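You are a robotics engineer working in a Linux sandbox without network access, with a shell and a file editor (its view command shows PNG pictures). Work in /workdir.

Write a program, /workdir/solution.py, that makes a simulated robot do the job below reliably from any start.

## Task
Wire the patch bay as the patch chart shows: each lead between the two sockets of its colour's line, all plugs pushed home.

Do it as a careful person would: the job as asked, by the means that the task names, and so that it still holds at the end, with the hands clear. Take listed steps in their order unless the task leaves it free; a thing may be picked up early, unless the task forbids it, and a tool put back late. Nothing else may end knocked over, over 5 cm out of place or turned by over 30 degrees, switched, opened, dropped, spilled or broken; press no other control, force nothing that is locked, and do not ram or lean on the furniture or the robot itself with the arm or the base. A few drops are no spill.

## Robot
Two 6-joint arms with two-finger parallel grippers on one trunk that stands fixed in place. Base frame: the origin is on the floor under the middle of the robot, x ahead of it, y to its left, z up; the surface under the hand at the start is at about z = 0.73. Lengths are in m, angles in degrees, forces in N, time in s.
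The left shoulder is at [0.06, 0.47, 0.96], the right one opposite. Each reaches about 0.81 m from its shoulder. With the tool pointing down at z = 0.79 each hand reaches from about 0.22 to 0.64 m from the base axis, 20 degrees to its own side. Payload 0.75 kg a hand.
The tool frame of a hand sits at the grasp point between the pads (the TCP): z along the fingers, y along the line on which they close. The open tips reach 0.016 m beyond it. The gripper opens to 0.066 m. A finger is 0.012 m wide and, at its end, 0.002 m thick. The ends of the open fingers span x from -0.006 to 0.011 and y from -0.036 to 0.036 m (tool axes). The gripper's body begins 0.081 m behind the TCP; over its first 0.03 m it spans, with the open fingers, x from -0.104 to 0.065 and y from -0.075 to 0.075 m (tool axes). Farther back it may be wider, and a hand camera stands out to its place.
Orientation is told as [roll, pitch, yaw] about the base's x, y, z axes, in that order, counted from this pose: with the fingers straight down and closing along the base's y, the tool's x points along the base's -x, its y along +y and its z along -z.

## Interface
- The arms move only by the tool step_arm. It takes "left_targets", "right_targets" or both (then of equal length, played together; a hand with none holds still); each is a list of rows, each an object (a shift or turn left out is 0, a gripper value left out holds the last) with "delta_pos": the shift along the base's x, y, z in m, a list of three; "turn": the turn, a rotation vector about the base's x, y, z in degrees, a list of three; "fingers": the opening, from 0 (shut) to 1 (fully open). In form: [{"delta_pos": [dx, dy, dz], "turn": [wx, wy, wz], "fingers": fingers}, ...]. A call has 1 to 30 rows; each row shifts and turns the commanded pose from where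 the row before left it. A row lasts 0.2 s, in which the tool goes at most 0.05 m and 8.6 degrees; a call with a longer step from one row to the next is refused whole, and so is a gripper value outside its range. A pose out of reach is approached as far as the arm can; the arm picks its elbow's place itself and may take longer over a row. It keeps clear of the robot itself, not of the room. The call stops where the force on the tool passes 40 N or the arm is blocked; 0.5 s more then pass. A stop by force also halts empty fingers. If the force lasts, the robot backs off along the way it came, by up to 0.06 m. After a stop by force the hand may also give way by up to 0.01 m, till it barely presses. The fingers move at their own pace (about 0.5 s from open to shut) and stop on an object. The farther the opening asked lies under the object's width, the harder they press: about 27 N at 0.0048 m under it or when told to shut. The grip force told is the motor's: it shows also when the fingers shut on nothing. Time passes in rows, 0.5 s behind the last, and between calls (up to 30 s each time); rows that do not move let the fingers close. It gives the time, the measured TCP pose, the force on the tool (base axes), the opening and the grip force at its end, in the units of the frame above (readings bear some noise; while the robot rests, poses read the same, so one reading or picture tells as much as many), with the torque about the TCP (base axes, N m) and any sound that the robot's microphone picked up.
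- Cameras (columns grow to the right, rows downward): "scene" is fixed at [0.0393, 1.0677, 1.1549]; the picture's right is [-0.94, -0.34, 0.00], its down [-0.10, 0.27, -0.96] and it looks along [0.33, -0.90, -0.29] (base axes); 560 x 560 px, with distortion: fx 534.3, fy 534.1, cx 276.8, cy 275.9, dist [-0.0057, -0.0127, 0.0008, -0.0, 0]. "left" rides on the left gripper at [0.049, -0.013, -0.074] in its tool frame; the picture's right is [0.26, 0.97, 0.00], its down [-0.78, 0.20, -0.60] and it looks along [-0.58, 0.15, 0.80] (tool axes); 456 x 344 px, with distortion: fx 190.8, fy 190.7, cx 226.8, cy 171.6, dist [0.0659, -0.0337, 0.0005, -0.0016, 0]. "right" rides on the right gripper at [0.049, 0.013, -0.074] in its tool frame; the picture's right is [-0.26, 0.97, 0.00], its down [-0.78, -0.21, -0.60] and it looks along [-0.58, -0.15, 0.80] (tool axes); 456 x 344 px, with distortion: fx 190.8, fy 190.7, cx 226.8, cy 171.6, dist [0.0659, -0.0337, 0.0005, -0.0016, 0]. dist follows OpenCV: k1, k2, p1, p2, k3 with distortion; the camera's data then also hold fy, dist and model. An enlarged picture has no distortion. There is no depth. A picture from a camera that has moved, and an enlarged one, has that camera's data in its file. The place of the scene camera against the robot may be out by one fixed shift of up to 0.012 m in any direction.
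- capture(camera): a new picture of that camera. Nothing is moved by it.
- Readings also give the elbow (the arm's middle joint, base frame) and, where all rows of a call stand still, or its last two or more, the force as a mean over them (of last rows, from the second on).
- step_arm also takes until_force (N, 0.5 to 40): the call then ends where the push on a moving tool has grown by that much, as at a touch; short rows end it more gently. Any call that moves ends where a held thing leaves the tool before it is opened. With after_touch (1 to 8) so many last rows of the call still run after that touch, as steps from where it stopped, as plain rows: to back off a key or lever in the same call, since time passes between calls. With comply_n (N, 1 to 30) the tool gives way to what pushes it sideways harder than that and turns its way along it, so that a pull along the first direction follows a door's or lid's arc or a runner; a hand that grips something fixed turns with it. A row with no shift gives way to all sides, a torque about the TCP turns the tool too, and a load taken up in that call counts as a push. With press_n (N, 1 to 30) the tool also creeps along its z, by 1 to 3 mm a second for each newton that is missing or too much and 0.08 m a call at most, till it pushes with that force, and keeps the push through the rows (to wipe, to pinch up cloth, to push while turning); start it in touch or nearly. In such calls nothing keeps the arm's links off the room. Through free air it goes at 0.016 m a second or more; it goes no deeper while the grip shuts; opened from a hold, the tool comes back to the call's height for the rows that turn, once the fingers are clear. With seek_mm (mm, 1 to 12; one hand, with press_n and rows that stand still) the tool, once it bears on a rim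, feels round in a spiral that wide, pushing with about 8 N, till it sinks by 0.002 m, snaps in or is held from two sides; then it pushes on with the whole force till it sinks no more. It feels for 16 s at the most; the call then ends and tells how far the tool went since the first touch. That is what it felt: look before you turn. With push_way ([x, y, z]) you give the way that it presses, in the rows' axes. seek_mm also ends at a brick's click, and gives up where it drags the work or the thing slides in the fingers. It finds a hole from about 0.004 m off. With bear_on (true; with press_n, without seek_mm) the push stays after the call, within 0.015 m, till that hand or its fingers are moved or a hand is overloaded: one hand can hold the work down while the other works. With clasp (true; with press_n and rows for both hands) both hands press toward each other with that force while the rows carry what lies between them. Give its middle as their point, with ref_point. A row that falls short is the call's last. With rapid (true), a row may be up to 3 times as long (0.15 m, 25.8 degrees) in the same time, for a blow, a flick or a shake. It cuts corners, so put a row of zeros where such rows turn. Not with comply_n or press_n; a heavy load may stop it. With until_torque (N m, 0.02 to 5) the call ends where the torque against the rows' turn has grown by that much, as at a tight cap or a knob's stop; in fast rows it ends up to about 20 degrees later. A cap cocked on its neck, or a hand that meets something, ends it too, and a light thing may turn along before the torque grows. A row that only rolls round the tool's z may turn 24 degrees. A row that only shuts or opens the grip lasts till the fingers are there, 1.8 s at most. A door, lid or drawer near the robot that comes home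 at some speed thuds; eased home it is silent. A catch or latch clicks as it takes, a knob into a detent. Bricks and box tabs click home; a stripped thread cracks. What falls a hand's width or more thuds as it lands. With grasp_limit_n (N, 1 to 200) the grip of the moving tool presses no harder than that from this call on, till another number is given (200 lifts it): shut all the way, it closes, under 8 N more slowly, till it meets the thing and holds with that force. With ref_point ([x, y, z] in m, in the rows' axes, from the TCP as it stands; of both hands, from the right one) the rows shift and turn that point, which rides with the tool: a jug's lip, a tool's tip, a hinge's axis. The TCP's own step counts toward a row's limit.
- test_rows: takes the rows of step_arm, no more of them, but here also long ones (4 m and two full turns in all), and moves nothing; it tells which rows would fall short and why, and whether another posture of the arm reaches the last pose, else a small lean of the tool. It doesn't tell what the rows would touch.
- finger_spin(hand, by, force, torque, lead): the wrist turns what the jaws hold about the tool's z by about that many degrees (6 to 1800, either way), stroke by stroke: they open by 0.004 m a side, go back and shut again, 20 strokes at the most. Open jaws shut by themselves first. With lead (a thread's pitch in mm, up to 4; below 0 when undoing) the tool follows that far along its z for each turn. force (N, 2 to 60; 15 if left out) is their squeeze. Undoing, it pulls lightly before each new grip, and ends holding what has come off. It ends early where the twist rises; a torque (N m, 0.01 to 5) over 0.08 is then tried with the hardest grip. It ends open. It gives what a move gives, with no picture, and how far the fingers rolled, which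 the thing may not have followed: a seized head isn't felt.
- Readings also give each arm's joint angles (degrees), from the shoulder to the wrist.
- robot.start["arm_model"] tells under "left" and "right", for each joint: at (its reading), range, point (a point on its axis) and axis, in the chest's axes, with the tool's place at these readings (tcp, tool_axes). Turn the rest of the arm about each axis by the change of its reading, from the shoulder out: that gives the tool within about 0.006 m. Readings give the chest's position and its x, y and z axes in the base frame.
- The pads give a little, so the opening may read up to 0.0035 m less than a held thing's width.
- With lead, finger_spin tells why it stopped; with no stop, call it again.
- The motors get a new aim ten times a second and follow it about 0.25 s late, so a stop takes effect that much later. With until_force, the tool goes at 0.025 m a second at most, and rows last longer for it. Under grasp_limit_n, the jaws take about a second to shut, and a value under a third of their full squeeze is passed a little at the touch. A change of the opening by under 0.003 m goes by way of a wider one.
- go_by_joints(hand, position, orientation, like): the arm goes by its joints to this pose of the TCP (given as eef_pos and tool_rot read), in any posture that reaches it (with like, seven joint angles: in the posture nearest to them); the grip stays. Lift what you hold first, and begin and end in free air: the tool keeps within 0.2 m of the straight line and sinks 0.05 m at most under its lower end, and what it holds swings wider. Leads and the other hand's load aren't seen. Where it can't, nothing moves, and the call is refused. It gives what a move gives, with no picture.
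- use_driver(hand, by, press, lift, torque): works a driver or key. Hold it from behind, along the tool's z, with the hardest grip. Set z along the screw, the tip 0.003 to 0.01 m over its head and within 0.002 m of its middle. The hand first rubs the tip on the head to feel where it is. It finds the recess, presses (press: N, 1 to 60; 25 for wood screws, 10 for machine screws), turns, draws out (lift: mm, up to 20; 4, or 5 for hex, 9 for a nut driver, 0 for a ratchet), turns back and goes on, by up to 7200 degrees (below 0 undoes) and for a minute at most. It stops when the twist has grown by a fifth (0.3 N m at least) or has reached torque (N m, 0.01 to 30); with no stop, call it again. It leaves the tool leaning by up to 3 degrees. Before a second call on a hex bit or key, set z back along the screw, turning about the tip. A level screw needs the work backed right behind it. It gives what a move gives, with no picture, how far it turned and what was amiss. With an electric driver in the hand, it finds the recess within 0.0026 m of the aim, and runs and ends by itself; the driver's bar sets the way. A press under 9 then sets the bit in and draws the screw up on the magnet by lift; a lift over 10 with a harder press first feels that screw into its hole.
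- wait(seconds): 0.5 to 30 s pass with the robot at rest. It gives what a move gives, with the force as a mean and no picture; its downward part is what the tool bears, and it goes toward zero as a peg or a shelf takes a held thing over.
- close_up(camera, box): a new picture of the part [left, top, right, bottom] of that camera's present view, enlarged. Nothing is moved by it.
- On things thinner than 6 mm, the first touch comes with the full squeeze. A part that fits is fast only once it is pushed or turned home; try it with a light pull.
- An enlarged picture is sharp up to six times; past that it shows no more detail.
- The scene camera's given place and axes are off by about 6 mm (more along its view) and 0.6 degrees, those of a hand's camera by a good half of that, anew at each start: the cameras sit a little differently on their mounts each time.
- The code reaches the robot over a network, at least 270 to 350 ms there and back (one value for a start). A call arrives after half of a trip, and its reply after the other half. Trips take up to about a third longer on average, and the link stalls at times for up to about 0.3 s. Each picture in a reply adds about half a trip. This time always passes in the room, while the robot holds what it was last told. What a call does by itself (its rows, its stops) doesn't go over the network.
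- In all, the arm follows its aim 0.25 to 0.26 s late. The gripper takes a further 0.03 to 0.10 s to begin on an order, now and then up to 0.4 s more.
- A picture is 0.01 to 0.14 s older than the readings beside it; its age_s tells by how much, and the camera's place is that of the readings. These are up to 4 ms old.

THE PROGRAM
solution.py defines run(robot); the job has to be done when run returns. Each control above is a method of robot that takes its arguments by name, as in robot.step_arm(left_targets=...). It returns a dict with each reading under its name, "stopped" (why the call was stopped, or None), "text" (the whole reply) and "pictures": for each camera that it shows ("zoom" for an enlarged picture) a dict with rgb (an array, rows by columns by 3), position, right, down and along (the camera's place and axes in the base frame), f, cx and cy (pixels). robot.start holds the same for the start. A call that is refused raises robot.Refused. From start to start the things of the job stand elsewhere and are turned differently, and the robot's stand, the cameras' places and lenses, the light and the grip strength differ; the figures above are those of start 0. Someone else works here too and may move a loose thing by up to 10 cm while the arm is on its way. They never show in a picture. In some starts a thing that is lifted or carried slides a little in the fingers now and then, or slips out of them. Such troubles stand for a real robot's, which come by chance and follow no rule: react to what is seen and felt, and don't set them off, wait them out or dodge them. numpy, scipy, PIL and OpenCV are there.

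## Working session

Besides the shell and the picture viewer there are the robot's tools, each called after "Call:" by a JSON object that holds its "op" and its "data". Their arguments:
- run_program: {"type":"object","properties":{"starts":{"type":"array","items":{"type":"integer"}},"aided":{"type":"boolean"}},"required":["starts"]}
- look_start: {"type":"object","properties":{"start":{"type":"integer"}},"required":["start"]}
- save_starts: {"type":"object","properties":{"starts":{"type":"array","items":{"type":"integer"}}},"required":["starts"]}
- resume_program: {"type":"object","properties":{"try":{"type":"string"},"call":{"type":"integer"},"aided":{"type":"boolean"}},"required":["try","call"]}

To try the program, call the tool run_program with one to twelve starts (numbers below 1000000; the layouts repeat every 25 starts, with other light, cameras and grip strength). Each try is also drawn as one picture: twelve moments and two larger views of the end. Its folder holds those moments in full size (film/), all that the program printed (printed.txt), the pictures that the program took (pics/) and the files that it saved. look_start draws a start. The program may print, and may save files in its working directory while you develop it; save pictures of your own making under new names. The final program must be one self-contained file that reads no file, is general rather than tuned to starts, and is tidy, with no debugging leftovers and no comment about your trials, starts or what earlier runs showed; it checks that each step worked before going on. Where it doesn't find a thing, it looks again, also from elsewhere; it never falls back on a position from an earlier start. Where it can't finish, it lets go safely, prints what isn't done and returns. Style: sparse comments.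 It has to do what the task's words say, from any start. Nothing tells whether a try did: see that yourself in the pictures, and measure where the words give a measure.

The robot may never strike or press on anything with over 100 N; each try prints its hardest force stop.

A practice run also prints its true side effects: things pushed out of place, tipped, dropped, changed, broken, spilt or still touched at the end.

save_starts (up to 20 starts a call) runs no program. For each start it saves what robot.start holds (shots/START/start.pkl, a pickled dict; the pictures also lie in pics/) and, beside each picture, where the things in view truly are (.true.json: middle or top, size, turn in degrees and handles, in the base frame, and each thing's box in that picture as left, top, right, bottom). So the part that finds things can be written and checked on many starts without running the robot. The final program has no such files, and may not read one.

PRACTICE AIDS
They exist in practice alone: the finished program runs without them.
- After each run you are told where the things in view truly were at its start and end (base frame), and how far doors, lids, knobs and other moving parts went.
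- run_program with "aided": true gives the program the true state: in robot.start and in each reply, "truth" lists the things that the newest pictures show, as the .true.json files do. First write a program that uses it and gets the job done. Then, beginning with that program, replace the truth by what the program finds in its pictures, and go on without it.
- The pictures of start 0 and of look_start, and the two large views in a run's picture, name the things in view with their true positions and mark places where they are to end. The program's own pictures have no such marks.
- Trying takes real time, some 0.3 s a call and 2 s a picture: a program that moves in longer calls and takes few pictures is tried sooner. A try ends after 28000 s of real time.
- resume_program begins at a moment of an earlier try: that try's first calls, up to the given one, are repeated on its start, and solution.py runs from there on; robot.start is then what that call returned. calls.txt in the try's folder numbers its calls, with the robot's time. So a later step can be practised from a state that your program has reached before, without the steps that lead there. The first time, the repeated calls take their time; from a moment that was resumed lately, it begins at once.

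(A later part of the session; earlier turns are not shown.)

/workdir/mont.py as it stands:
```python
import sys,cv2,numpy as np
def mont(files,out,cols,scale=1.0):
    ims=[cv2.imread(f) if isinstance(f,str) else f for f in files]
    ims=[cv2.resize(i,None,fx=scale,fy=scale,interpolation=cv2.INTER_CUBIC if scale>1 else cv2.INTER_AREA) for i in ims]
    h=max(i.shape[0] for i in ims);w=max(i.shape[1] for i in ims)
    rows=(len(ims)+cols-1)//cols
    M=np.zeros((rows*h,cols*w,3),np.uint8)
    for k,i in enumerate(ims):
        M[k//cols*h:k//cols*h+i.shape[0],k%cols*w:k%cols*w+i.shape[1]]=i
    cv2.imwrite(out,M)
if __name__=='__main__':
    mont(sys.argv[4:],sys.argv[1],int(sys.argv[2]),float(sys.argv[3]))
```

Call:
{"op": "run_program", "data": {"starts": [25,33,34,35,41,42,44,46,47,49]}}

```text
start 25: the program ran to its end; ended at 1413 s after 749 calls; force stops 0; side effects: none; picture: runs/016_start25/film.png
truly, at the start (base frame, m): red patch lead middle [0.402, 0.295, 0.74]; red patch plug middle [0.413, 0.196, 0.737], turned 175.0 degrees; red patch plug middle [0.37, 0.2, 0.737], turned 175.0 degrees; yellow patch lead middle [0.259, -0.247, 0.733]; yellow patch plug middle [0.233, -0.149, 0.737], turned 2.0 degrees; yellow patch plug middle [0.277, -0.148, 0.737], turned 2.0 degrees; green patch lead middle [0.422, 0.383, 0.733]; green patch plug middle [0.466, 0.293, 0.737], turned -166.0 degrees; green patch plug middle [0.424, 0.282, 0.737], turned -166.0 degrees; blue patch lead middle [0.347, -0.229, 0.733]; blue patch plug middle [0.343, -0.128, 0.737], turned -10.0 degrees; blue patch plug middle [0.386, -0.135, 0.737], turned -10.0 degrees; orange patch lead middle [0.318, 0.306, 0.733]; orange patch plug middle [0.314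, 0.205, 0.737], turned 165.0 degrees; orange patch plug middle [0.272, 0.216, 0.737], turned 165.0 degrees; white patch lead middle [0.392, 0.105, 0.733]
truly, at the end (base frame, m): red patch lead middle [0.355, 0.154, 0.773]; red patch plug middle [0.45, 0.181, 0.806], turned -90.0 degrees; red patch plug middle [0.45, 0.115, 0.766], turned -90.0 degrees; yellow patch lead middle [0.357, 0.161, 0.773]; yellow patch plug middle [0.45, 0.148, 0.806], turned -90.0 degrees; yellow patch plug middle [0.45, 0.18, 0.766], turned -90.0 degrees; green patch lead middle [0.355, 0.085, 0.769]; green patch plug middle [0.45, 0.114, 0.806], turned -90.0 degrees; green patch plug middle [0.45, 0.049, 0.766], turned -90.0 degrees; blue patch lead middle [0.361, 0.119, 0.773]; blue patch plug middle [0.45, 0.082, 0.806], turned -90.0 degrees; blue patch plug middle [0.45, 0.147, 0.766], turned -90.0 degrees; orange patch lead middle [0.364, 0.002, 0.775]; orange patch plug middle [0.449, -0.05, 0.766], turned -91.0 degrees; orange patch plug middle [0.45, 0.048, 0.806], turned -90.0 degrees; white patch lead middle [0.355, 0.045, 0.768]

start 33: the program ran to its end; ended at 1381 s after 743 calls; force stops 0; side effects: none; picture: runs/016_start33/film.png
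truly, at the start (base frame, m): red patch lead middle [0.401, 0.204, 0.733]; red patch plug middle [0.418, 0.104, 0.737], turned 176.0 degrees; red patch plug middle [0.374, 0.106, 0.737], turned 177.0 degrees; yellow patch lead middle [0.299, -0.294, 0.733]; yellow patch plug middle [0.246, -0.208, 0.737], turned 19.0 degrees; yellow patch plug middle [0.287, -0.193, 0.737], turned 19.0 degrees; green patch lead middle [0.446, 0.302, 0.733]; green patch plug middle [0.466, 0.204, 0.737], turned 178.0 degrees; green patch plug middle [0.412, 0.204, 0.737], turned 172.0 degrees; blue patch lead middle [0.367, -0.234, 0.733]; blue patch plug middle [0.355, -0.134, 0.737], turned -5.0 degrees; blue patch plug middle [0.398, -0.138, 0.737], turned -5.0 degrees; orange patch lead middle [0.248, 0.261, 0.733]; orange patch plug middle [0.276, 0.164, 0.737], turned -176.0 degrees; orange patch plug middle [0.232, 0.161, 0.737], turned -176.0 degrees; white patch lead middle [0.291, 0.018, 0.733]
truly, at the end (base frame, m): red patch lead middle [0.353, 0.045, 0.771]; red patch plug middle [0.448, 0.075, 0.806], turned -90.0 degrees; red patch plug middle [0.448, 0.009, 0.766], turned -90.0 degrees; yellow patch lead middle [0.355, 0.057, 0.771]; yellow patch plug middle [0.448, 0.042, 0.806], turned -90.0 degrees; yellow patch plug middle [0.448, 0.075, 0.766], turned -89.0 degrees; green patch lead middle [0.355, -0.02, 0.767]; green patch plug middle [0.448, 0.009, 0.806], turned -90.0 degrees; green patch plug middle [0.449, -0.057, 0.766], turned -90.0 degrees; blue patch lead middle [0.36, 0.013, 0.772]; blue patch plug middle [0.448, -0.024, 0.806], turned -90.0 degrees; blue patch plug middle [0.448, 0.042, 0.766], turned -89.0 degrees; orange patch lead middle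 [0.364, -0.104, 0.775]; orange patch plug middle [0.449, -0.155, 0.766], turned -90.0 degrees; orange patch plug middle [0.449, -0.057, 0.806], turned -90.0 degrees; white patch lead middle [0.355, -0.061, 0.767]

start 34: the program ran to its end; ended at 1450 s after 771 calls; force stops 0; side effects: none; picture: runs/016_start34/film.png
truly, at the start (base frame, m): red patch lead middle [0.41, 0.264, 0.733]; red patch plug middle [0.436, 0.166, 0.737], turned -178.0 degrees; red patch plug middle [0.392, 0.165, 0.737], turned -178.0 degrees; yellow patch lead middle [0.311, -0.323, 0.733]; yellow patch plug middle [0.287, -0.225, 0.737], turned 1.0 degrees; yellow patch plug middle [0.331, -0.224, 0.737], turned 1.0 degrees; green patch lead middle [0.501, 0.283, 0.733]; green patch plug middle [0.516, 0.183, 0.737], turned 176.0 degrees; green patch plug middle [0.472, 0.186, 0.737], turned 176.0 degrees; blue patch lead middle [0.395, -0.323, 0.733]; blue patch plug middle [0.364, -0.227, 0.737], turned 5.0 degrees; blue patch plug middle [0.408, -0.223, 0.737], turned 5.0 degrees; orange patch lead middle [0.281, 0.247, 0.733]; orange patch plug middle [0.336, 0.163, 0.737], turned -159.0 degrees; orange patch plug middle [0.295, 0.147, 0.737], turned -159.0 degrees; white patch lead middle [0.365, -0.002, 0.733]
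truly, at the end (base frame, m): red patch lead middle [0.381, 0.039, 0.775]; red patch plug middle [0.478, 0.07, 0.806], turned -91.0 degrees; red patch plug middle [0.477, 0.004, 0.766], turned -91.0 degrees; yellow patch lead middle [0.384, 0.05, 0.774]; yellow patch plug middle [0.478, 0.037, 0.806], turned -91.0 degrees; yellow patch plug middle [0.478, 0.07, 0.766], turned -90.0 degrees; green patch lead middle [0.381, -0.026, 0.773]; green patch plug middle [0.477, 0.004, 0.806], turned -91.0 degrees; green patch plug middle [0.476, -0.062, 0.766], turned -91.0 degrees; blue patch lead middle [0.388, 0.001, 0.774]; blue patch plug middle [0.477, -0.029, 0.806], turned -91.0 degrees; blue patch plug middle [0.478, 0.037, 0.766], turned -90.0 degrees; orange patch lead middle [0.384, -0.109, 0.781]; orange patch plug middle [0.475, -0.161, 0.766], turned -91.0 degrees; orange patch plug middle [0.476, -0.062, 0.806], turned -90.0 degrees; white patch lead middle [0.38, -0.063, 0.773]

start 35: the program ran to its end; ended at 1400 s after 762 calls; force stops 0; side effects: none; picture: runs/016_start35/film.png
truly, at the start (base frame, m): red patch lead middle [0.364, 0.315, 0.733]; red patch plug middle [0.395, 0.218, 0.737], turned -175.0 degrees; red patch plug middle [0.351, 0.214, 0.737], turned -175.0 degrees; yellow patch lead middle [0.271, -0.256, 0.733]; yellow patch plug middle [0.239, -0.16, 0.737], turned 6.0 degrees; yellow patch plug middle [0.283, -0.155, 0.737], turned 6.0 degrees; green patch lead middle [0.455, 0.339, 0.733]; green patch plug middle [0.477, 0.24, 0.737], turned 180.0 degrees; green patch plug middle [0.433, 0.24, 0.737], turned -180.0 degrees; blue patch lead middle [0.357, -0.335, 0.733]; blue patch plug middle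 [0.338, -0.236, 0.737], turned -2.0 degrees; blue patch plug middle [0.382, -0.237, 0.737], turned -2.0 degrees; orange patch lead middle [0.301, 0.28, 0.733]; orange patch plug middle [0.311, 0.179, 0.737], turned 173.0 degrees; orange patch plug middle [0.268, 0.184, 0.737], turned 174.0 degrees; white patch lead middle [0.304, 0.071, 0.733]
truly, at the end (base frame, m): red patch lead middle [0.345, 0.093, 0.775]; red patch plug middle [0.442, 0.123, 0.806], turned -91.0 degrees; red patch plug middle [0.441, 0.057, 0.766], turned -91.0 degrees; yellow patch lead middle [0.348, 0.104, 0.774]; yellow patch plug middle [0.442, 0.09, 0.806], turned -91.0 degrees; yellow patch plug middle [0.442, 0.122, 0.766], turned -91.0 degrees; green patch lead middle [0.345, 0.029, 0.771]; green patch plug middle [0.441, 0.057, 0.806], turned -91.0 degrees; green patch plug middle [0.44, -0.009, 0.766], turned -91.0 degrees; blue patch lead middle [0.351, 0.057, 0.773]; blue patch plug middle [0.44, 0.024, 0.806], turned -92.0 degrees; blue patch plug middle [0.442, 0.089, 0.766], turned -91.0 degrees; orange patch lead middle [0.353, -0.053, 0.773]; orange patch plug middle [0.438, -0.108, 0.766], turned -92.0 degrees; orange patch plug middle [0.44, -0.01, 0.806], turned -90.0 degrees; white patch lead middle [0.344, -0.01, 0.77]

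start 41: the program ran to its end; ended at 1434 s after 771 calls; force stops 0; side effects: none; picture: runs/016_start41/film.png
truly, at the start (base frame, m): red patch lead middle [0.37, 0.234, 0.733]; red patch plug middle [0.401, 0.137, 0.737], turned -177.0 degrees; red patch plug middle [0.334, 0.133, 0.737], turned 172.0 degrees; yellow patch lead middle [0.246, -0.361, 0.733]; yellow patch plug middle [0.244, -0.259, 0.737], turned -11.0 degrees; yellow patch plug middle [0.291, -0.27, 0.737], turned -14.0 degrees; green patch lead middle [0.455, 0.289, 0.733]; green patch plug middle [0.477, 0.19, 0.737], turned 180.0 degrees; green patch plug middle [0.433, 0.19, 0.737], turned -180.0 degrees; blue patch lead middle [0.32, -0.32, 0.733]; blue patch plug middle [0.344, -0.222, 0.737], turned -27.0 degrees; blue patch plug middle [0.383, -0.242, 0.737], turned -26.0 degrees; orange patch lead middle [0.223, 0.2, 0.733]; orange patch plug middle [0.293, 0.128, 0.737], turned -148.0 degrees; orange patch plug middle [0.256, 0.104, 0.737], turned -148.0 degrees; white patch lead middle [0.391, 0.117, 0.733]
truly, at the end (base frame, m): red patch lead middle [0.353, 0.049, 0.775]; red patch plug middle [0.45, 0.08, 0.806], turned -90.0 degrees; red patch plug middle [0.45, 0.015, 0.766], turned -90.0 degrees; yellow patch lead middle [0.357, 0.063, 0.775]; yellow patch plug middle [0.45, 0.048, 0.806], turned -90.0 degrees; yellow patch plug middle [0.45, 0.08, 0.766], turned -90.0 degrees; green patch lead middle [0.354, -0.015, 0.771]; green patch plug middle [0.45, 0.015, 0.806], turned -90.0 degrees; green patch plug middle [0.449, -0.051, 0.766], turned -90.0 degrees; blue patch lead middle [0.36, 0.012, 0.773]; blue patch plug middle [0.45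, -0.018, 0.806], turned -90.0 degrees; blue patch plug middle [0.45, 0.047, 0.766], turned -90.0 degrees; orange patch lead middle [0.362, -0.097, 0.772]; orange patch plug middle [0.45, -0.15, 0.766], turned -90.0 degrees; orange patch plug middle [0.45, -0.051, 0.806], turned -90.0 degrees; white patch lead middle [0.357, -0.056, 0.765]

start 42: the program ran to its end; ended at 1470 s after 798 calls; force stops 0; side effects: none; picture: runs/016_start42/film.png
truly, at the start (base frame, m): red patch lead middle [0.395, 0.348, 0.733]; red patch plug middle [0.392, 0.239, 0.737], turned 171.0 degrees; red patch plug middle [0.347, 0.267, 0.737], turned 164.0 degrees; yellow patch lead middle [0.267, -0.277, 0.733]; yellow patch plug middle [0.26, -0.176, 0.737], turned -9.0 degrees; yellow patch plug middle [0.303, -0.182, 0.737], turned -9.0 degrees; green patch lead middle [0.417, 0.207, 0.733]; green patch plug middle [0.373, 0.119, 0.737], turned 145.0 degrees; green patch plug middle [0.337, 0.143, 0.737], turned 145.0 degrees; blue patch lead middle [0.368, -0.294, 0.733]; blue patch plug middle [0.34, -0.196, 0.737], turned 3.0 degrees; blue patch plug middle [0.384, -0.194, 0.737], turned 3.0 degrees; orange patch lead middle [0.273, 0.329, 0.733]; white patch lead middle [0.361, 0.052, 0.733]; white patch plug middle [0.402, -0.04, 0.737], turned -168.0 degrees; white patch plug middle [0.359, -0.05, 0.737], turned -168.0 degrees
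truly, at the end (base frame, m): red patch lead middle [0.354, 0.101, 0.77]; red patch plug middle [0.449, 0.13, 0.806], turned -90.0 degrees; red patch plug middle [0.45, 0.065, 0.766], turned -90.0 degrees; yellow patch lead middle [0.358, 0.116, 0.771]; yellow patch plug middle [0.45, 0.098, 0.806], turned -90.0 degrees; yellow patch plug middle [0.45, 0.13, 0.766], turned -90.0 degrees; green patch lead middle [0.357, 0.047, 0.77]; green patch plug middle [0.45, 0.064, 0.806], turned -90.0 degrees; green patch plug middle [0.45, -0.002, 0.766], turned -90.0 degrees; blue patch lead middle [0.359, 0.066, 0.771]; blue patch plug middle [0.45, 0.032, 0.806], turned -90.0 degrees; blue patch plug middle [0.45, 0.097, 0.766], turned -90.0 degrees; orange patch lead middle [0.365, -0.047, 0.772]; orange patch plug middle [0.45, -0.1, 0.766], turned -91.0 degrees; orange patch plug middle [0.45, -0.001, 0.806], turned -90.0 degrees; white patch lead middle [0.355, -0.004, 0.767]

start 44: the program ran to its end; ended at 2096 s after 1147 calls; force stops 1, the hardest at 40 N; side effects: none; picture: runs/016_start44/film.png
truly, at the start (base frame, m): red patch lead middle [0.373, 0.209, 0.733]; red patch plug middle [0.387, 0.109, 0.737], turned 175.0 degrees; red patch plug middle [0.343, 0.113, 0.737], turned 175.0 degrees; yellow patch lead middle [0.289, -0.347, 0.733]; yellow patch plug middle [0.241, -0.259, 0.737], turned 16.0 degrees; yellow patch plug middle [0.283, -0.247, 0.737], turned 16.0 degrees; green patch lead middle [0.44, 0.287, 0.733]; green patch plug middle [0.466, 0.189, 0.737], turned -177.0 degrees; green patch plug middle [0.422, 0.187, 0.737], turned -177.0 degrees; blue patch lead middle [0.377, -0.268, 0.733]; blue patch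 plug middle [0.356, -0.169, 0.737], turned -1.0 degrees; blue patch plug middle [0.4, -0.17, 0.737], turned -1.0 degrees; orange patch lead middle [0.35, 0.324, 0.733]; orange patch plug middle [0.369, 0.224, 0.737], turned 178.0 degrees; orange patch plug middle [0.325, 0.226, 0.737], turned 178.0 degrees; white patch lead middle [0.23, 0.048, 0.733]
truly, at the end (base frame, m): red patch lead middle [0.335, 0.066, 0.772]; red patch plug middle [0.433, 0.079, 0.806], turned -97.0 degrees; red patch plug middle [0.425, 0.014, 0.766], turned -97.0 degrees; yellow patch lead middle [0.346, 0.078, 0.785]; yellow patch plug middle [0.429, 0.047, 0.806], turned -97.0 degrees; yellow patch plug middle [0.432, 0.079, 0.766], turned -97.0 degrees; green patch lead middle [0.291, 0.009, 0.748]; green patch plug middle [0.337, 0.063, 0.737], turned -103.0 degrees; green patch plug middle [0.418, -0.052, 0.766], turned -97.0 degrees; blue patch lead middle [0.34, 0.037, 0.775]; blue patch plug middle [0.421, -0.019, 0.806], turned -97.0 degrees; blue patch plug middle [0.429, 0.046, 0.766], turned -96.0 degrees; orange patch lead middle [0.328, -0.089, 0.774]; orange patch plug middle [0.407, -0.15, 0.766], turned -97.0 degrees; orange patch plug middle [0.418, -0.052, 0.806], turned -96.0 degrees; white patch lead middle [0.323, -0.046, 0.766]
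Not done: green to socket 3 of the upper row

start 46: the program ran to its end; ended at 2619 s after 1456 calls; force stops 32, the hardest at 59 N; side effects: none; picture: runs/016_start46/film.png
truly, at the start (base frame, m): red patch lead middle [0.373, 0.276, 0.733]; red patch plug middle [0.402, 0.179, 0.737], turned -176.0 degrees; red patch plug middle [0.358, 0.176, 0.737], turned -176.0 degrees; yellow patch lead middle [0.257, -0.4, 0.733]; yellow patch plug middle [0.248, -0.299, 0.737], turned -8.0 degrees; yellow patch plug middle [0.292, -0.305, 0.737], turned -8.0 degrees; green patch lead middle [0.455, 0.289, 0.733]; green patch plug middle [0.477, 0.19, 0.737], turned -180.0 degrees; green patch plug middle [0.433, 0.19, 0.737], turned -180.0 degrees; blue patch lead middle [0.362, -0.236, 0.733]; blue patch plug middle [0.378, -0.136, 0.737], turned -22.0 degrees; blue patch plug middle [0.419, -0.152, 0.737], turned -22.0 degrees; orange patch lead middle [0.235, 0.242, 0.733]; orange patch plug middle [0.304, 0.168, 0.737], turned -150.0 degrees; orange patch plug middle [0.266, 0.146, 0.737], turned -150.0 degrees; white patch lead middle [0.416, 0.064, 0.733]
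truly, at the end (base frame, m): red patch lead middle [0.235, 0.02, 0.751]; red patch plug middle [0.325, 0.03, 0.766], turned -83.0 degrees; yellow patch lead middle [0.279, 0.057, 0.77]; yellow patch plug middle [0.26, 0.073, 0.74], turned -121.0 degrees; yellow patch plug middle [0.314, 0.095, 0.766], turned -83.0 degrees; green patch lead middle [0.251, -0.009, 0.745]; green patch plug middle [0.314, 0.085, 0.737], turned -3.0 degrees; green patch plug middle [0.331, -0.035, 0.766], turned -83.0 degrees; blue patch lead middle [0.231, 0.061, 0.778]; blue patch plug middle [0.301, 0.034, 0.749], turned -100.0 degrees; blue patch plug middle [0.32, 0.063, 0.766], turned -82.0 degrees; orange patch lead middle [0.263, -0.168, 0.739]; orange patch plug middle [0.347, -0.133, 0.766], turned -83.0 degrees; orange patch plug middle [0.37, -0.204, 0.737], turned -99.0 degrees; white patch lead middle [0.241, 0.01, 0.76]; white patch plug middle [0.213, -0.081, 0.737], turned 4.0 degrees
Not done: red to socket 1 of the upper row; orange to socket 5 of the upper row; yellow to socket 2 of the upper row; green to socket 3 of the upper row; blue to socket 4 of the upper row; purple to socket 8 of the upper row; white to socket 4 of the lower row; white to socket 6 of the upper row

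start 47: the program ran to its end; ended at 1818 s after 955 calls; force stops 1, the hardest at 40 N; side effects: none; picture: runs/016_start47/film.png
truly, at the start (base frame, m): red patch lead middle [0.411, 0.249, 0.733]; red patch plug middle [0.431, 0.15, 0.737], turned 179.0 degrees; red patch plug middle [0.387, 0.151, 0.737], turned 179.0 degrees; yellow patch lead middle [0.364, -0.443, 0.735]; yellow patch plug middle [0.306, -0.358, 0.737], turned 23.0 degrees; yellow patch plug middle [0.349, -0.345, 0.737], turned 21.0 degrees; green patch lead middle [0.502, 0.233, 0.733]; green patch plug middle [0.513, 0.133, 0.737], turned 174.0 degrees; green patch plug middle [0.469, 0.138, 0.737], turned 174.0 degrees; blue patch lead middle [0.395, -0.441, 0.734]; blue patch plug middle [0.396, -0.341, 0.737], turned -14.0 degrees; blue patch plug middle [0.439, -0.349, 0.737], turned -14.0 degrees; orange patch lead middle [0.299, 0.247, 0.733]; orange patch plug middle [0.33, 0.151, 0.737], turned -174.0 degrees; orange patch plug middle [0.287, 0.146, 0.737], turned -174.0 degrees; white patch lead middle [0.358, 0.008, 0.733]
truly, at the end (base frame, m): red patch lead middle [0.388, 0.003, 0.775]; red patch plug middle [0.487, 0.027, 0.806], turned -94.0 degrees; red patch plug middle [0.482, -0.038, 0.766], turned -94.0 degrees; yellow patch lead middle [0.392, 0.017, 0.778]; yellow patch plug middle [0.486, 0.027, 0.766], turned 86.0 degrees; yellow patch plug middle [0.485, -0.005, 0.806], turned 86.0 degrees; green patch lead middle [0.385, -0.061, 0.779]; green patch plug middle [0.478, -0.104, 0.766], turned 86.0 degrees; green patch plug middle [0.482, -0.038, 0.806], turned 86.0 degrees; blue patch lead middle [0.393, -0.035, 0.774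]; blue patch plug middle [0.48, -0.071, 0.806], turned -94.0 degrees; blue patch plug middle [0.485, -0.006, 0.766], turned -94.0 degrees; orange patch lead middle [0.389, -0.145, 0.774]; orange patch plug middle [0.471, -0.203, 0.766], turned -95.0 degrees; orange patch plug middle [0.478, -0.104, 0.806], turned -94.0 degrees; white patch lead middle [0.383, -0.102, 0.768]

start 49: the program ran to its end; ended at 1356 s after 733 calls; force stops 0; side effects: none; picture: runs/016_start49/film.png
truly, at the start (base frame, m): red patch lead middle [0.395, 0.321, 0.733]; red patch plug middle [0.437, 0.229, 0.737], turned -168.0 degrees; red patch plug middle [0.394, 0.22, 0.737], turned -168.0 degrees; yellow patch lead middle [0.342, -0.328, 0.733]; yellow patch plug middle [0.323, -0.228, 0.737], turned -2.0 degrees; yellow patch plug middle [0.367, -0.23, 0.737], turned -2.0 degrees; green patch lead middle [0.489, 0.353, 0.733]; green patch plug middle [0.521, 0.257, 0.737], turned -174.0 degrees; green patch plug middle [0.477, 0.252, 0.737], turned -174.0 degrees; blue patch lead middle [0.424, -0.282, 0.733]; blue patch plug middle [0.404, -0.183, 0.737], turned -1.0 degrees; blue patch plug middle [0.448, -0.184, 0.737], turned -1.0 degrees; orange patch lead middle [0.295, 0.299, 0.733]; orange patch plug middle [0.328, 0.204, 0.737], turned -173.0 degrees; orange patch plug middle [0.285, 0.199, 0.737], turned -173.0 degrees; white patch lead middle [0.292, -0.019, 0.733]
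truly, at the end (base frame, m): red patch lead middle [0.389, 0.104, 0.773]; red patch plug middle [0.488, 0.127, 0.806], turned -94.0 degrees; red patch plug middle [0.483, 0.061, 0.766], turned -94.0 degrees; yellow patch lead middle [0.394, 0.117, 0.774]; yellow patch plug middle [0.485, 0.094, 0.806], turned -95.0 degrees; yellow patch plug middle [0.488, 0.127, 0.766], turned -94.0 degrees; green patch lead middle [0.398, 0.01, 0.779]; green patch plug middle [0.483, 0.061, 0.806], turned -94.0 degrees; green patch plug middle [0.478, -0.005, 0.766], turned -94.0 degrees; blue patch lead middle [0.394, 0.072, 0.777]; blue patch plug middle [0.48, 0.028, 0.806], turned -95.0 degrees; blue patch plug middle [0.485, 0.094, 0.766], turned -94.0 degrees; orange patch lead middle [0.381, -0.05, 0.782]; orange patch plug middle [0.47, -0.103, 0.766], turned -95.0 degrees; orange patch plug middle [0.478, -0.005, 0.806], turned -94.0 degrees; white patch lead middle [0.399, -0.017, 0.778]
```

```bash
cd /workdir; cp -r src old/src_016; cp solution.py old/sol_016.py; python3 sumlog.py 016 46 44 | cut -c1-260
```

```text
## runs/016_start44
  50    69 purple drag aside R 5 0 -15 37 0 [-0.014 -0.49 ] 86 :
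  66    99 yellow drag aside R 6 180 0 4 65 [-0.154 -0.49 ] 90 :
  82   128 red lift aside L 16 180 0 66 0 [-0.164 0.37 ] 75 :
 101   172 blue lift aside R 17 0 30 73 65 [ 0.046 -0.41 ] 90 :
 120   235 white drag aside L 47 180 -15 145 65 [-0.074 0.33 ] -116 :
 136   268 blue lift aside R 32 0 30 50 65 [ 0.046 -0.39 ] 90 :
 154   323 blue lift aside R 38 0 30 51 65 [ 0.046 -0.39 ] 90 : (covered orange by white)
 172   375 white lift aside L 13 180 0 80 65 [0.006 0.37 ] 90 :
 192   425 orange lift middle L 0 180 0 25 0 [-0.174 -0.03 ] 60 :
 214   477 orange 7 R 10 22 0 : pc snap seat[-14. 0.] 0.96 0.86
 249   543 orange fan R 8 22 0 : SETDOWN
 267   570 blue lift aside R 18 0 30 58 65 [ 0.046 -0.39 ] 90 :
 285   617 yellow lift middle R 2 180 0 32 0 [-0.184 0.13 ] -60 :
 308   681 yellow 0 L 9 22 -10 : pc snap seat[-15.5 0. ] 0.94 0.8
 342   744 white lift middle L 23 0 15 79 0 [-0.105 0.05 ] 45 :
 362   791 white drag aside R 0 0 0 26 0 [-0.085 -0.49 ] 92 : !fingers did not close well on white cable
 377   817 white drag aside R 0 0 0 89 0 [-0.085 -0.49 ] 94 : !fingers did not close well on white cable
 392   842 white drag aside R 9 0 0 41 25 [-0.165 -0.49 ] 86 : !fingers did not close well on white cable
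 407   868 blue lift middle R 17 0 0 61 0 [-0.175 0.09 ] -45 :
 428   917 blue 1 L 4 22 0 : pc snap seat[-15.5 0. ] 0.98 0.82
 463   977 white lift aside L 4 0 0 46 65 [-0.065 0.37 ] 90 :
 482  1016 purple 5 R -4 22 0 : pc snap seat[-15. 0.5] 0.96 0.86
 515  1073 red 2 L -2 22 0 : pc snap seat[-15. 0.] 0.92 0.85
 549  1134 white lift middle L 0 0 0 107 0 [-0.145 -0.01 ] 60 :
 568  1172 white 3 R 8 22 0 : pc snap seat[-14. 0.5] 0.92 0.63
 602  1229 green 4 L 8 22 0 : pc snap seat[-13.5 0.5] 0.94 0.87
 636  1284 green 10 L 16 22 0 : pc STOP(stopped in row 4 (left hand): the) !socket was not seen SETDOWN
 670  1341 green 10 R 28 22 0 : p p p pc pc !plug has slid in fingers SETDOWN
 734  1452 green 10 R 1 22 0 : !green plug is not where it was
 744  1468 green 10 L 24 22 0 : !green plug is not where it was
 752  1480 white 13 R 4 22 0 : pc STOP(stopped in row 4 (right hand): th) STOP(stopped in row 3 (right hand): th) !plug does not go home SETDOWN
 798  1554 white 13 R 11 22 0 : pc snap seat[-15.5 0.5] 0.85 0.43
 831  1604 red 8 L 1 22 0 : pc snap seat[-15.5 0.5] 0.98 0.8
 861  1650 purple 15 R 3 22 0 : pc snap seat[-15. 0.5] 0.96 0.84
 899  1712 blue 11 R 26 30 0 : !blue plug is not where it was
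 917  1743 green 10 R 47 15 0 : !green plug is not where it was
 931  1766 blue 11 R 47 22 0 : !blue plug is not where it was
 949  1797 green 10 R 48 15 0 : !fingers did not close well on green plug
 975  1835 blue 11 L 68 22 0 : pc snap seat[-15. 0.5] 0.98 0.81
1008  1883 yellow 9 L 12 15 0 : p pc snap seat[-14.5 0. ] 0.98 0.84
1046  1944 orange 12 R 8 22 0 : pc snap seat[-14.5 -0.5] 0.98 0.72
1087  2009 green tug L 0 0.22000000000000008 0 0 125 21.88820031180086 :
1105  2038 green tug L 13 0.22000000000000008 0 0 125 43.37382100510172 :
1123  2066 green 10 L 20 22 0 : !green plug is not where it was
1137  2084 green 10 L 35 30 0 : !green plug is not where it was
setbacks {'orange': 0, 'yellow': 0, None: 3, 'blue': 0, 'purple': 0, 'red': 0, 'white': 0, 'green': 9.0}
## runs/016_start46
  52    74 yellow lift aside R 10 180 -15 30 65 [-0.1 -0.49] 90 : STOP(stopped in row 1 (right hand): th)
  73   123 green lift aside L 0 0 0 46 0 [-0.03 0.37] 90 :
  92   170 red lift aside L 0 180 0 28 0 [-0.11 0.49] -90 :
 111   212 blue lift aside R 0 180 0 68 65 [-0.17 -0.49] 90 :
 130   256 white drag aside L 9 0 15 58 65 [-0.02 0.35] -87 :
 146   287 orange lift middle L 21 0 15 25 0 [-0.19 -0.01] 45 :
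 166   336 orange 7 R 7 22 0 : pc snap seat[-13.5 0.5] 0.95 0.85
 202   405 white lift aside L 0 0 0 105 65 [-0.16 0.49] -90 :
 221   448 yellow lift middle R 9 180 0 25 0 [-0.2 0.11] -45 : STOP(stopped in row 1 (right hand): th)
 245   520 yellow 0 L 4 22 0 : pc snap seat[-15. 0.] 0.95 0.79
 282   584 white lift middle L 5 180 -15 86 0 [-0.1 -0.03] 75 :
 305   652 blue lift middle R 0 0 0 103 0 [-0.2 0.11] -75 :
 328   709 blue 1 L 7 22 -10 : pc snap seat[-14.5 0. ] 0.97 0.84
 362   769 purple 5 R 21 22 -20 : pc snap seat[-14. 0.5] 0.95 0.86
 395   828 red 2 L -2 22 0 : pc snap seat[-15. 0.] 0.94 0.83
 431   890 white 3 R 70 30 0 : !white plug is not where it was !white lead is out of reach
 456   934 white 3 R 12 22 0 : !white plug is not where it was !white cannot be moved
 470   959 white 3 R 92 22 -10 : !white plug is not where it was
 480   982 green 4 L 20 22 0 : pc snap seat[-15.5 -0.5] 0.97 0.81
 522  1059 white 3 R 28 22 -10 : !white plug is not where it was
 538  1087 white 3 R 43 30 0 : !white plug is not where it was
 552  1111 white drag middle R 8 0 0 106 0 [-0.102 -0.49 ] 90 : STOP(stopped in row 7 (right hand): th) !right hand was stopped with a cable
 569  1143 white 3 R 7 22 0 : STOP(stopped in row 6 (right hand): th) !plug is no longer in fingers SETDOWN STOP(stopped in row 8 (right hand): th)
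 596  1190 white lift middle R 4 0 15 25 0 [-0.102 -0.49 ] 90 : STOP(stopped in row 17 (right hand): t) !right hand was stopped on its way
 613  1222 green 10 R 20 22 10 : !green plug is not in fingers
 631  1251 green 10 R 25 22 10 : !fingers did not close well on green plug STOP(stopped in row 3 (right hand): th)
 647  1274 green 10 R 32 22 0 : !green plug is not where it was
 655  1287 green 10 R 41 30 10 : !fingers did not close well on green plug
 671  1313 red 8 L 15 22 10 : !red plug is not in fingers
 689  1340 green 10 R 52 30 0 : !green plug is not where it was
 697  1353 red 8 L -3 22 0 : STOP(stopped in row 6 (left hand): the) STOP(stopped in row 6 (left hand): the) !socket was not seen SETDOWN STOP(stopped in row 4 (left hand): the)
 722  1392 red 8 L 5 22 0 : STOP(stopped in row 4 (left hand): the) STOP(stopped in row 2 (left hand): the) !fingers did not close well on red plug
 738  1414 red 8 L 24 22 -10 : !red plug is not where it was
 746  1426 red 8 R 24 22 0 : !red plug is not where it was
 754  1438 red 8 L 26 30 0 : STOP(stopped in row 3 (left hand): the) STOP(stopped in row 2 (left hand): the) !fingers did not close well on red plug
 770  1460 red 8 L 45 22 0 : !red plug is not where it was
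 778  1472 purple 15 R 23 22 0 : !plug has slid in fingers SETDOWN
 802  1509 purple 15 R 5 22 0 : !plug has slid in fingers SETDOWN
 825  1546 purple 15 R 6 22 0 : !plug has slid in fingers SETDOWN
 849  1584 purple 15 R 10 22 0 : !plug has slid in fingers SETDOWN
 872  1622 purple 15 R 5 22 0 : !plug has slid in fingers SETDOWN
 895  1660 purple 15 R 7 22 0 : !plug has slid in fingers SETDOWN
 919  1697 purple 15 R 5 22 0 : !plug has slid in fingers SETDOWN
 943  1736 purple 15 R 11 22 0 : !plug has slid in fingers SETDOWN
 966  1776 purple 15 R 9 22 -10 : !plug has slid in fingers SETDOWN
 990  1819 blue 11 R 3 22 0 : !plug is no longer in fingers SETDOWN STOP(stopped in row 7 (right hand): th)
1015  1861 red 8 L 6 22 0 : !plug is no longer in fingers SETDOWN
1041  1906 blue 11 R 12 22 0 : STOP(stopped in row 1 (right hand): th) !fingers did not close well on blue plug
1060  1932 red 8 L 0 22 0 : STOP(stopped in row 5 (left hand): the) !plug is no longer in fingers SETDOWN
1083  1975 green 10 R -3 22 0 : !right hand cannot reach [0.371 0.016 0.847] SETDOWN
1108  2031 blue 11 R 21 22 0 : STOP(stopped in row 6 (right hand): th) !right hand was stopped on its way SETDOWN STOP(stopped in row 9 (right hand): th)
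1130  2066 green 10 R 44 22 -20 : SETDOWN
1151  2101 blue 11 L 27 22 0 : STOP(stopped in row 24 (left hand): th) !left hand was stopped on its way
1161  2122 green 10 L 9 22 0 : !fingers did not close well on green plug STOP(stopped in row 1 (left hand): the)
1177  2145 yellow 9 L 15 22 -10 : !socket was not seen SETDOWN
1206  2202 yellow 9 L 42 30 0 : STOP(stopped in row 2 (left hand): the) !left hand was stopped on its way
1215  2215 yellow 9 L 31 15 0 : !yellow plug is not where it was
1223  2227 yellow 9 L 54 22 0 : !yellow plug is not where it was
1231  2238 yellow 9 L 64 22 0 : STOP(stopped in row 6 (left hand): the) STOP(stopped in row 4 (left hand): the) !left hand was stopped on its way SETDOWN STOP(stopped in row 4 (left hand): the)
1250  2266 yellow 9 L 14 22 0 : STOP(stopped in row 6 (left hand): the) STOP(stopped in row 6 (left hand): the) !left hand was stopped on its way
1268  2292 yellow 9 R 28 22 0 : !yellow plug is not where it was
1278  2310 yellow 9 L 33 22 0 : !yellow plug is not where it was
1288  2324 yellow 9 R 49 30 0 : !yellow plug is not where it was
1298  2343 orange 12 R 11 22 0 : !orange plug is not where it was
1306  2356 blue 11 L 44 22 0 : !blue plug is not where it was
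1316  2369 green 10 R 9 22 0 : STOP(stopped in row 6 (right hand): th) STOP(stopped in row 4 (right hand): th) !right hand was stopped on its way SETDOWN STOP(stopped in row 4 (right hand): th)
1337  2403 orange 12 R 9 22 0 : !orange plug is not where it was
1345  2415 blue 11 R 44 22 0 : STOP(stopped in row 16 (right hand): t) !right hand was stopped on its way
1356  2437 green 10 R 2 22 0 : !green plug is not where it was
1366  2454 orange 12 R 17 22 0 : STOP(stopped in row 11 (right hand): t) !right hand was stopped on its way
1375  2470 blue 11 R 49 22 0 : !blue plug is not where it was
1385  2490 orange 12 R 34 15 0 : !orange plug is not where it was
1395  2509 blue 11 R 60 15 0 : !blue plug is not where it was
1407  2528 orange 12 R 40 15 0 : STOP(stopped in row 11 (right hand): t) !right hand was stopped on its way
1414  2539 blue 11 L 51 22 0 : !blue plug is not where it was
1430  2572 orange 12 R 47 30 0 : STOP(stopped in row 15 (right hand): t) !right hand was stopped on its way
1447  2604 orange 12 R 55 30 0 : !orange plug is not where it was
setbacks {'orange': 7, 'yellow': 9, 'blue': 9, 'purple': 9, 'red': 9, 'white': 9, 'green': 9.5}
```

```bash
cd /workdir; cat t42.py top.py; python3 t42.py 016_start46:0-620
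```

```text
from top import *
def steps(run,lo,hi,cell=0.0019):
    path=f'runs/{run}/rec.pkl'; O=overs(path); n=0; marks=[]
    for e in load(path)[1:]:
        if e[0]!='note': n+=1
        elif e[1] in('landing','shift','step'): marks.append((n,e[1],e[2]))
    ims=[]; last=0
    for i,o in enumerate(O):
      if lo<=i<hi:
        place=o[0].kw['place']; im=top(o,place,cell)
        P=lambda p:(int((place[1]+0.6-p[1])/cell),int((place[0]+0.13-p[0])/cell)); txt=''
        for k,kind,m in marks:
            if last<=k<o[0].n:
                if kind=='landing':
                    m=m['mate']; cv2.arrowedLine(im,P(m['centre']-0.02*m['axis']),P(m['centre']+0.045*m['axis']),(255,255,0),1,cv2.LINE_AA)
                elif kind=='shift':
                    cv2.arrowedLine(im,P(m['bend']),P(m['bend']+0.19*C.level(m['yaw'])),(255,255,0),1,cv2.LINE_AA,tipLength=0.05); txt+='shift '+m['colour']
                else: txt+=f"{m['colour']} {m['sock']} {m['side']}"
        cv2.putText(im,f'{run[4:]} #{i} {o[-1].n} {txt}',(150,15),0,0.5,(0,255,255),1); ims.append(im)
      last=o[0].n
    return ims
if __name__=='__main__':
    ims=[]
    for spec in sys.argv[1:]:
        run,r=spec.split(':'); lo,hi=map(int,r.split('-')); ims+=steps(run,lo,hi)
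    mont(ims,'v/a.png',3,1.0)
from lib import *
from mont import mont
import sys
C=core(); C.log=lambda *a:None
def top(views,place,cell=0.0012):
    """rectified top view from four overview tiles"""
    x=place[0]+np.arange(0.13,-0.29,-cell); y=place[1]+np.arange(0.6,-0.6,-cell)
    G=np.dstack(np.broadcast_arrays(x[:,None],y[None,:],0.735))
    out=np.zeros(G.shape,np.uint8); best=np.full(G.shape[:2],-1e9)
    for v in views:
        px=v.project(G); im=C.sample(v.rgb,px); h,w=v.rgb.shape[:2]
        q=np.minimum(np.minimum(px[...,0],w-px[...,0]),np.minimum(px[...,1],h-px[...,1])*3)
        q=np.where(q<0,-1e8,np.minimum(q,60)-100*np.abs(G[...,1]-v.pose[1,3])-200*(cv2.blur(im.max(2),(15,15))<45))
        m=(q>best)&(q>-1e7); out[m]=im[m]; best[m]=q[m]
    return (255*(out[:,:,::-1]/255.)**0.75).astype('u1').copy()
def overs(path):
    rig,bay,V=replay(C,path); O=[v for v in V if v.tag=='over']
    return [O[i:i+4] for i in range(0,len(O)-3,4)]
if __name__=='__main__':
    ims=[]
    for spec in sys.argv[3:]:
        run,ns=spec.split(':'); O=overs(f'runs/{run}/rec.pkl')
        for n in ns.split(','):
            if n=='L': o=next(o for o in O if len(o[0].kw['filled'])>=7)
            elif n=='E': o=O[-1]
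            else: o=min(O,key=lambda o:abs(o[-1].n-int(n)))
            im=top(o,o[0].kw['place']); cv2.putText(im,f'{run} {o[-1].n}',(5,20),0,0.7,(0,255,255),2); ims.append(im)
    mont(ims,sys.argv[1],int(sys.argv[2]),1.0)
```

View /workdir/v/a.png

```text
read_image /workdir/v/a.png failed: ret.returncode=1, ret.stderr=b'convert: the picture is 1896x5994 pixels; each side may be at most 4096\n'
```

```bash
cd /workdir; python3 t42.py 016_start46:0-21
```

```text
(no output)
```

View /workdir/v/a.png

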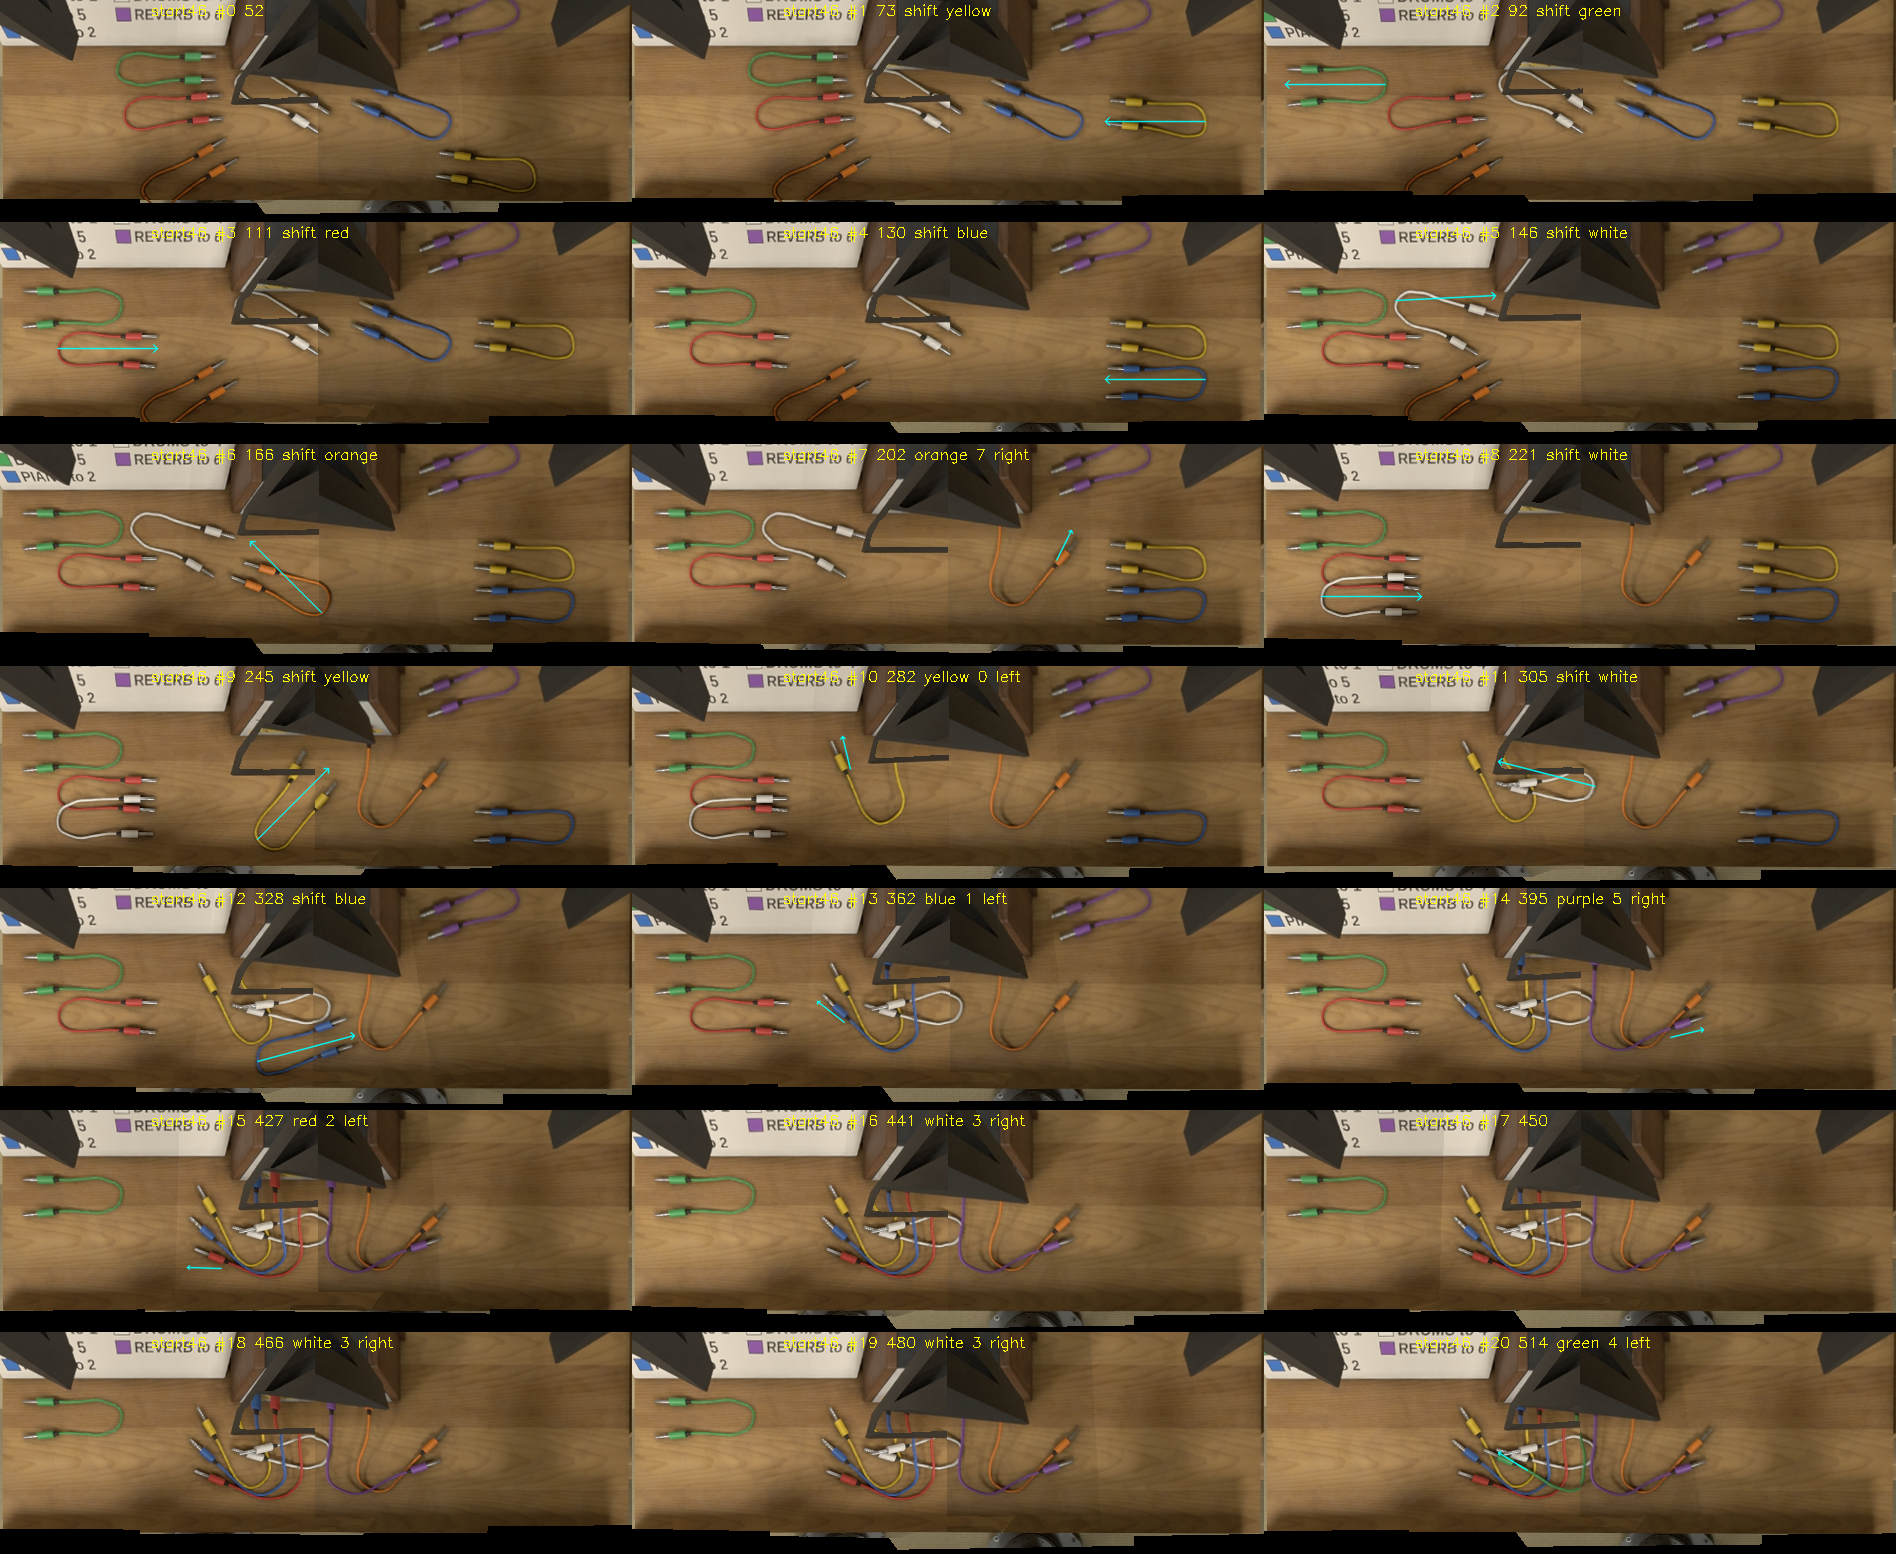

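```bash
cd /workdir; python3 t42.py 016_start44:0-30
```

```text
(no output)
```

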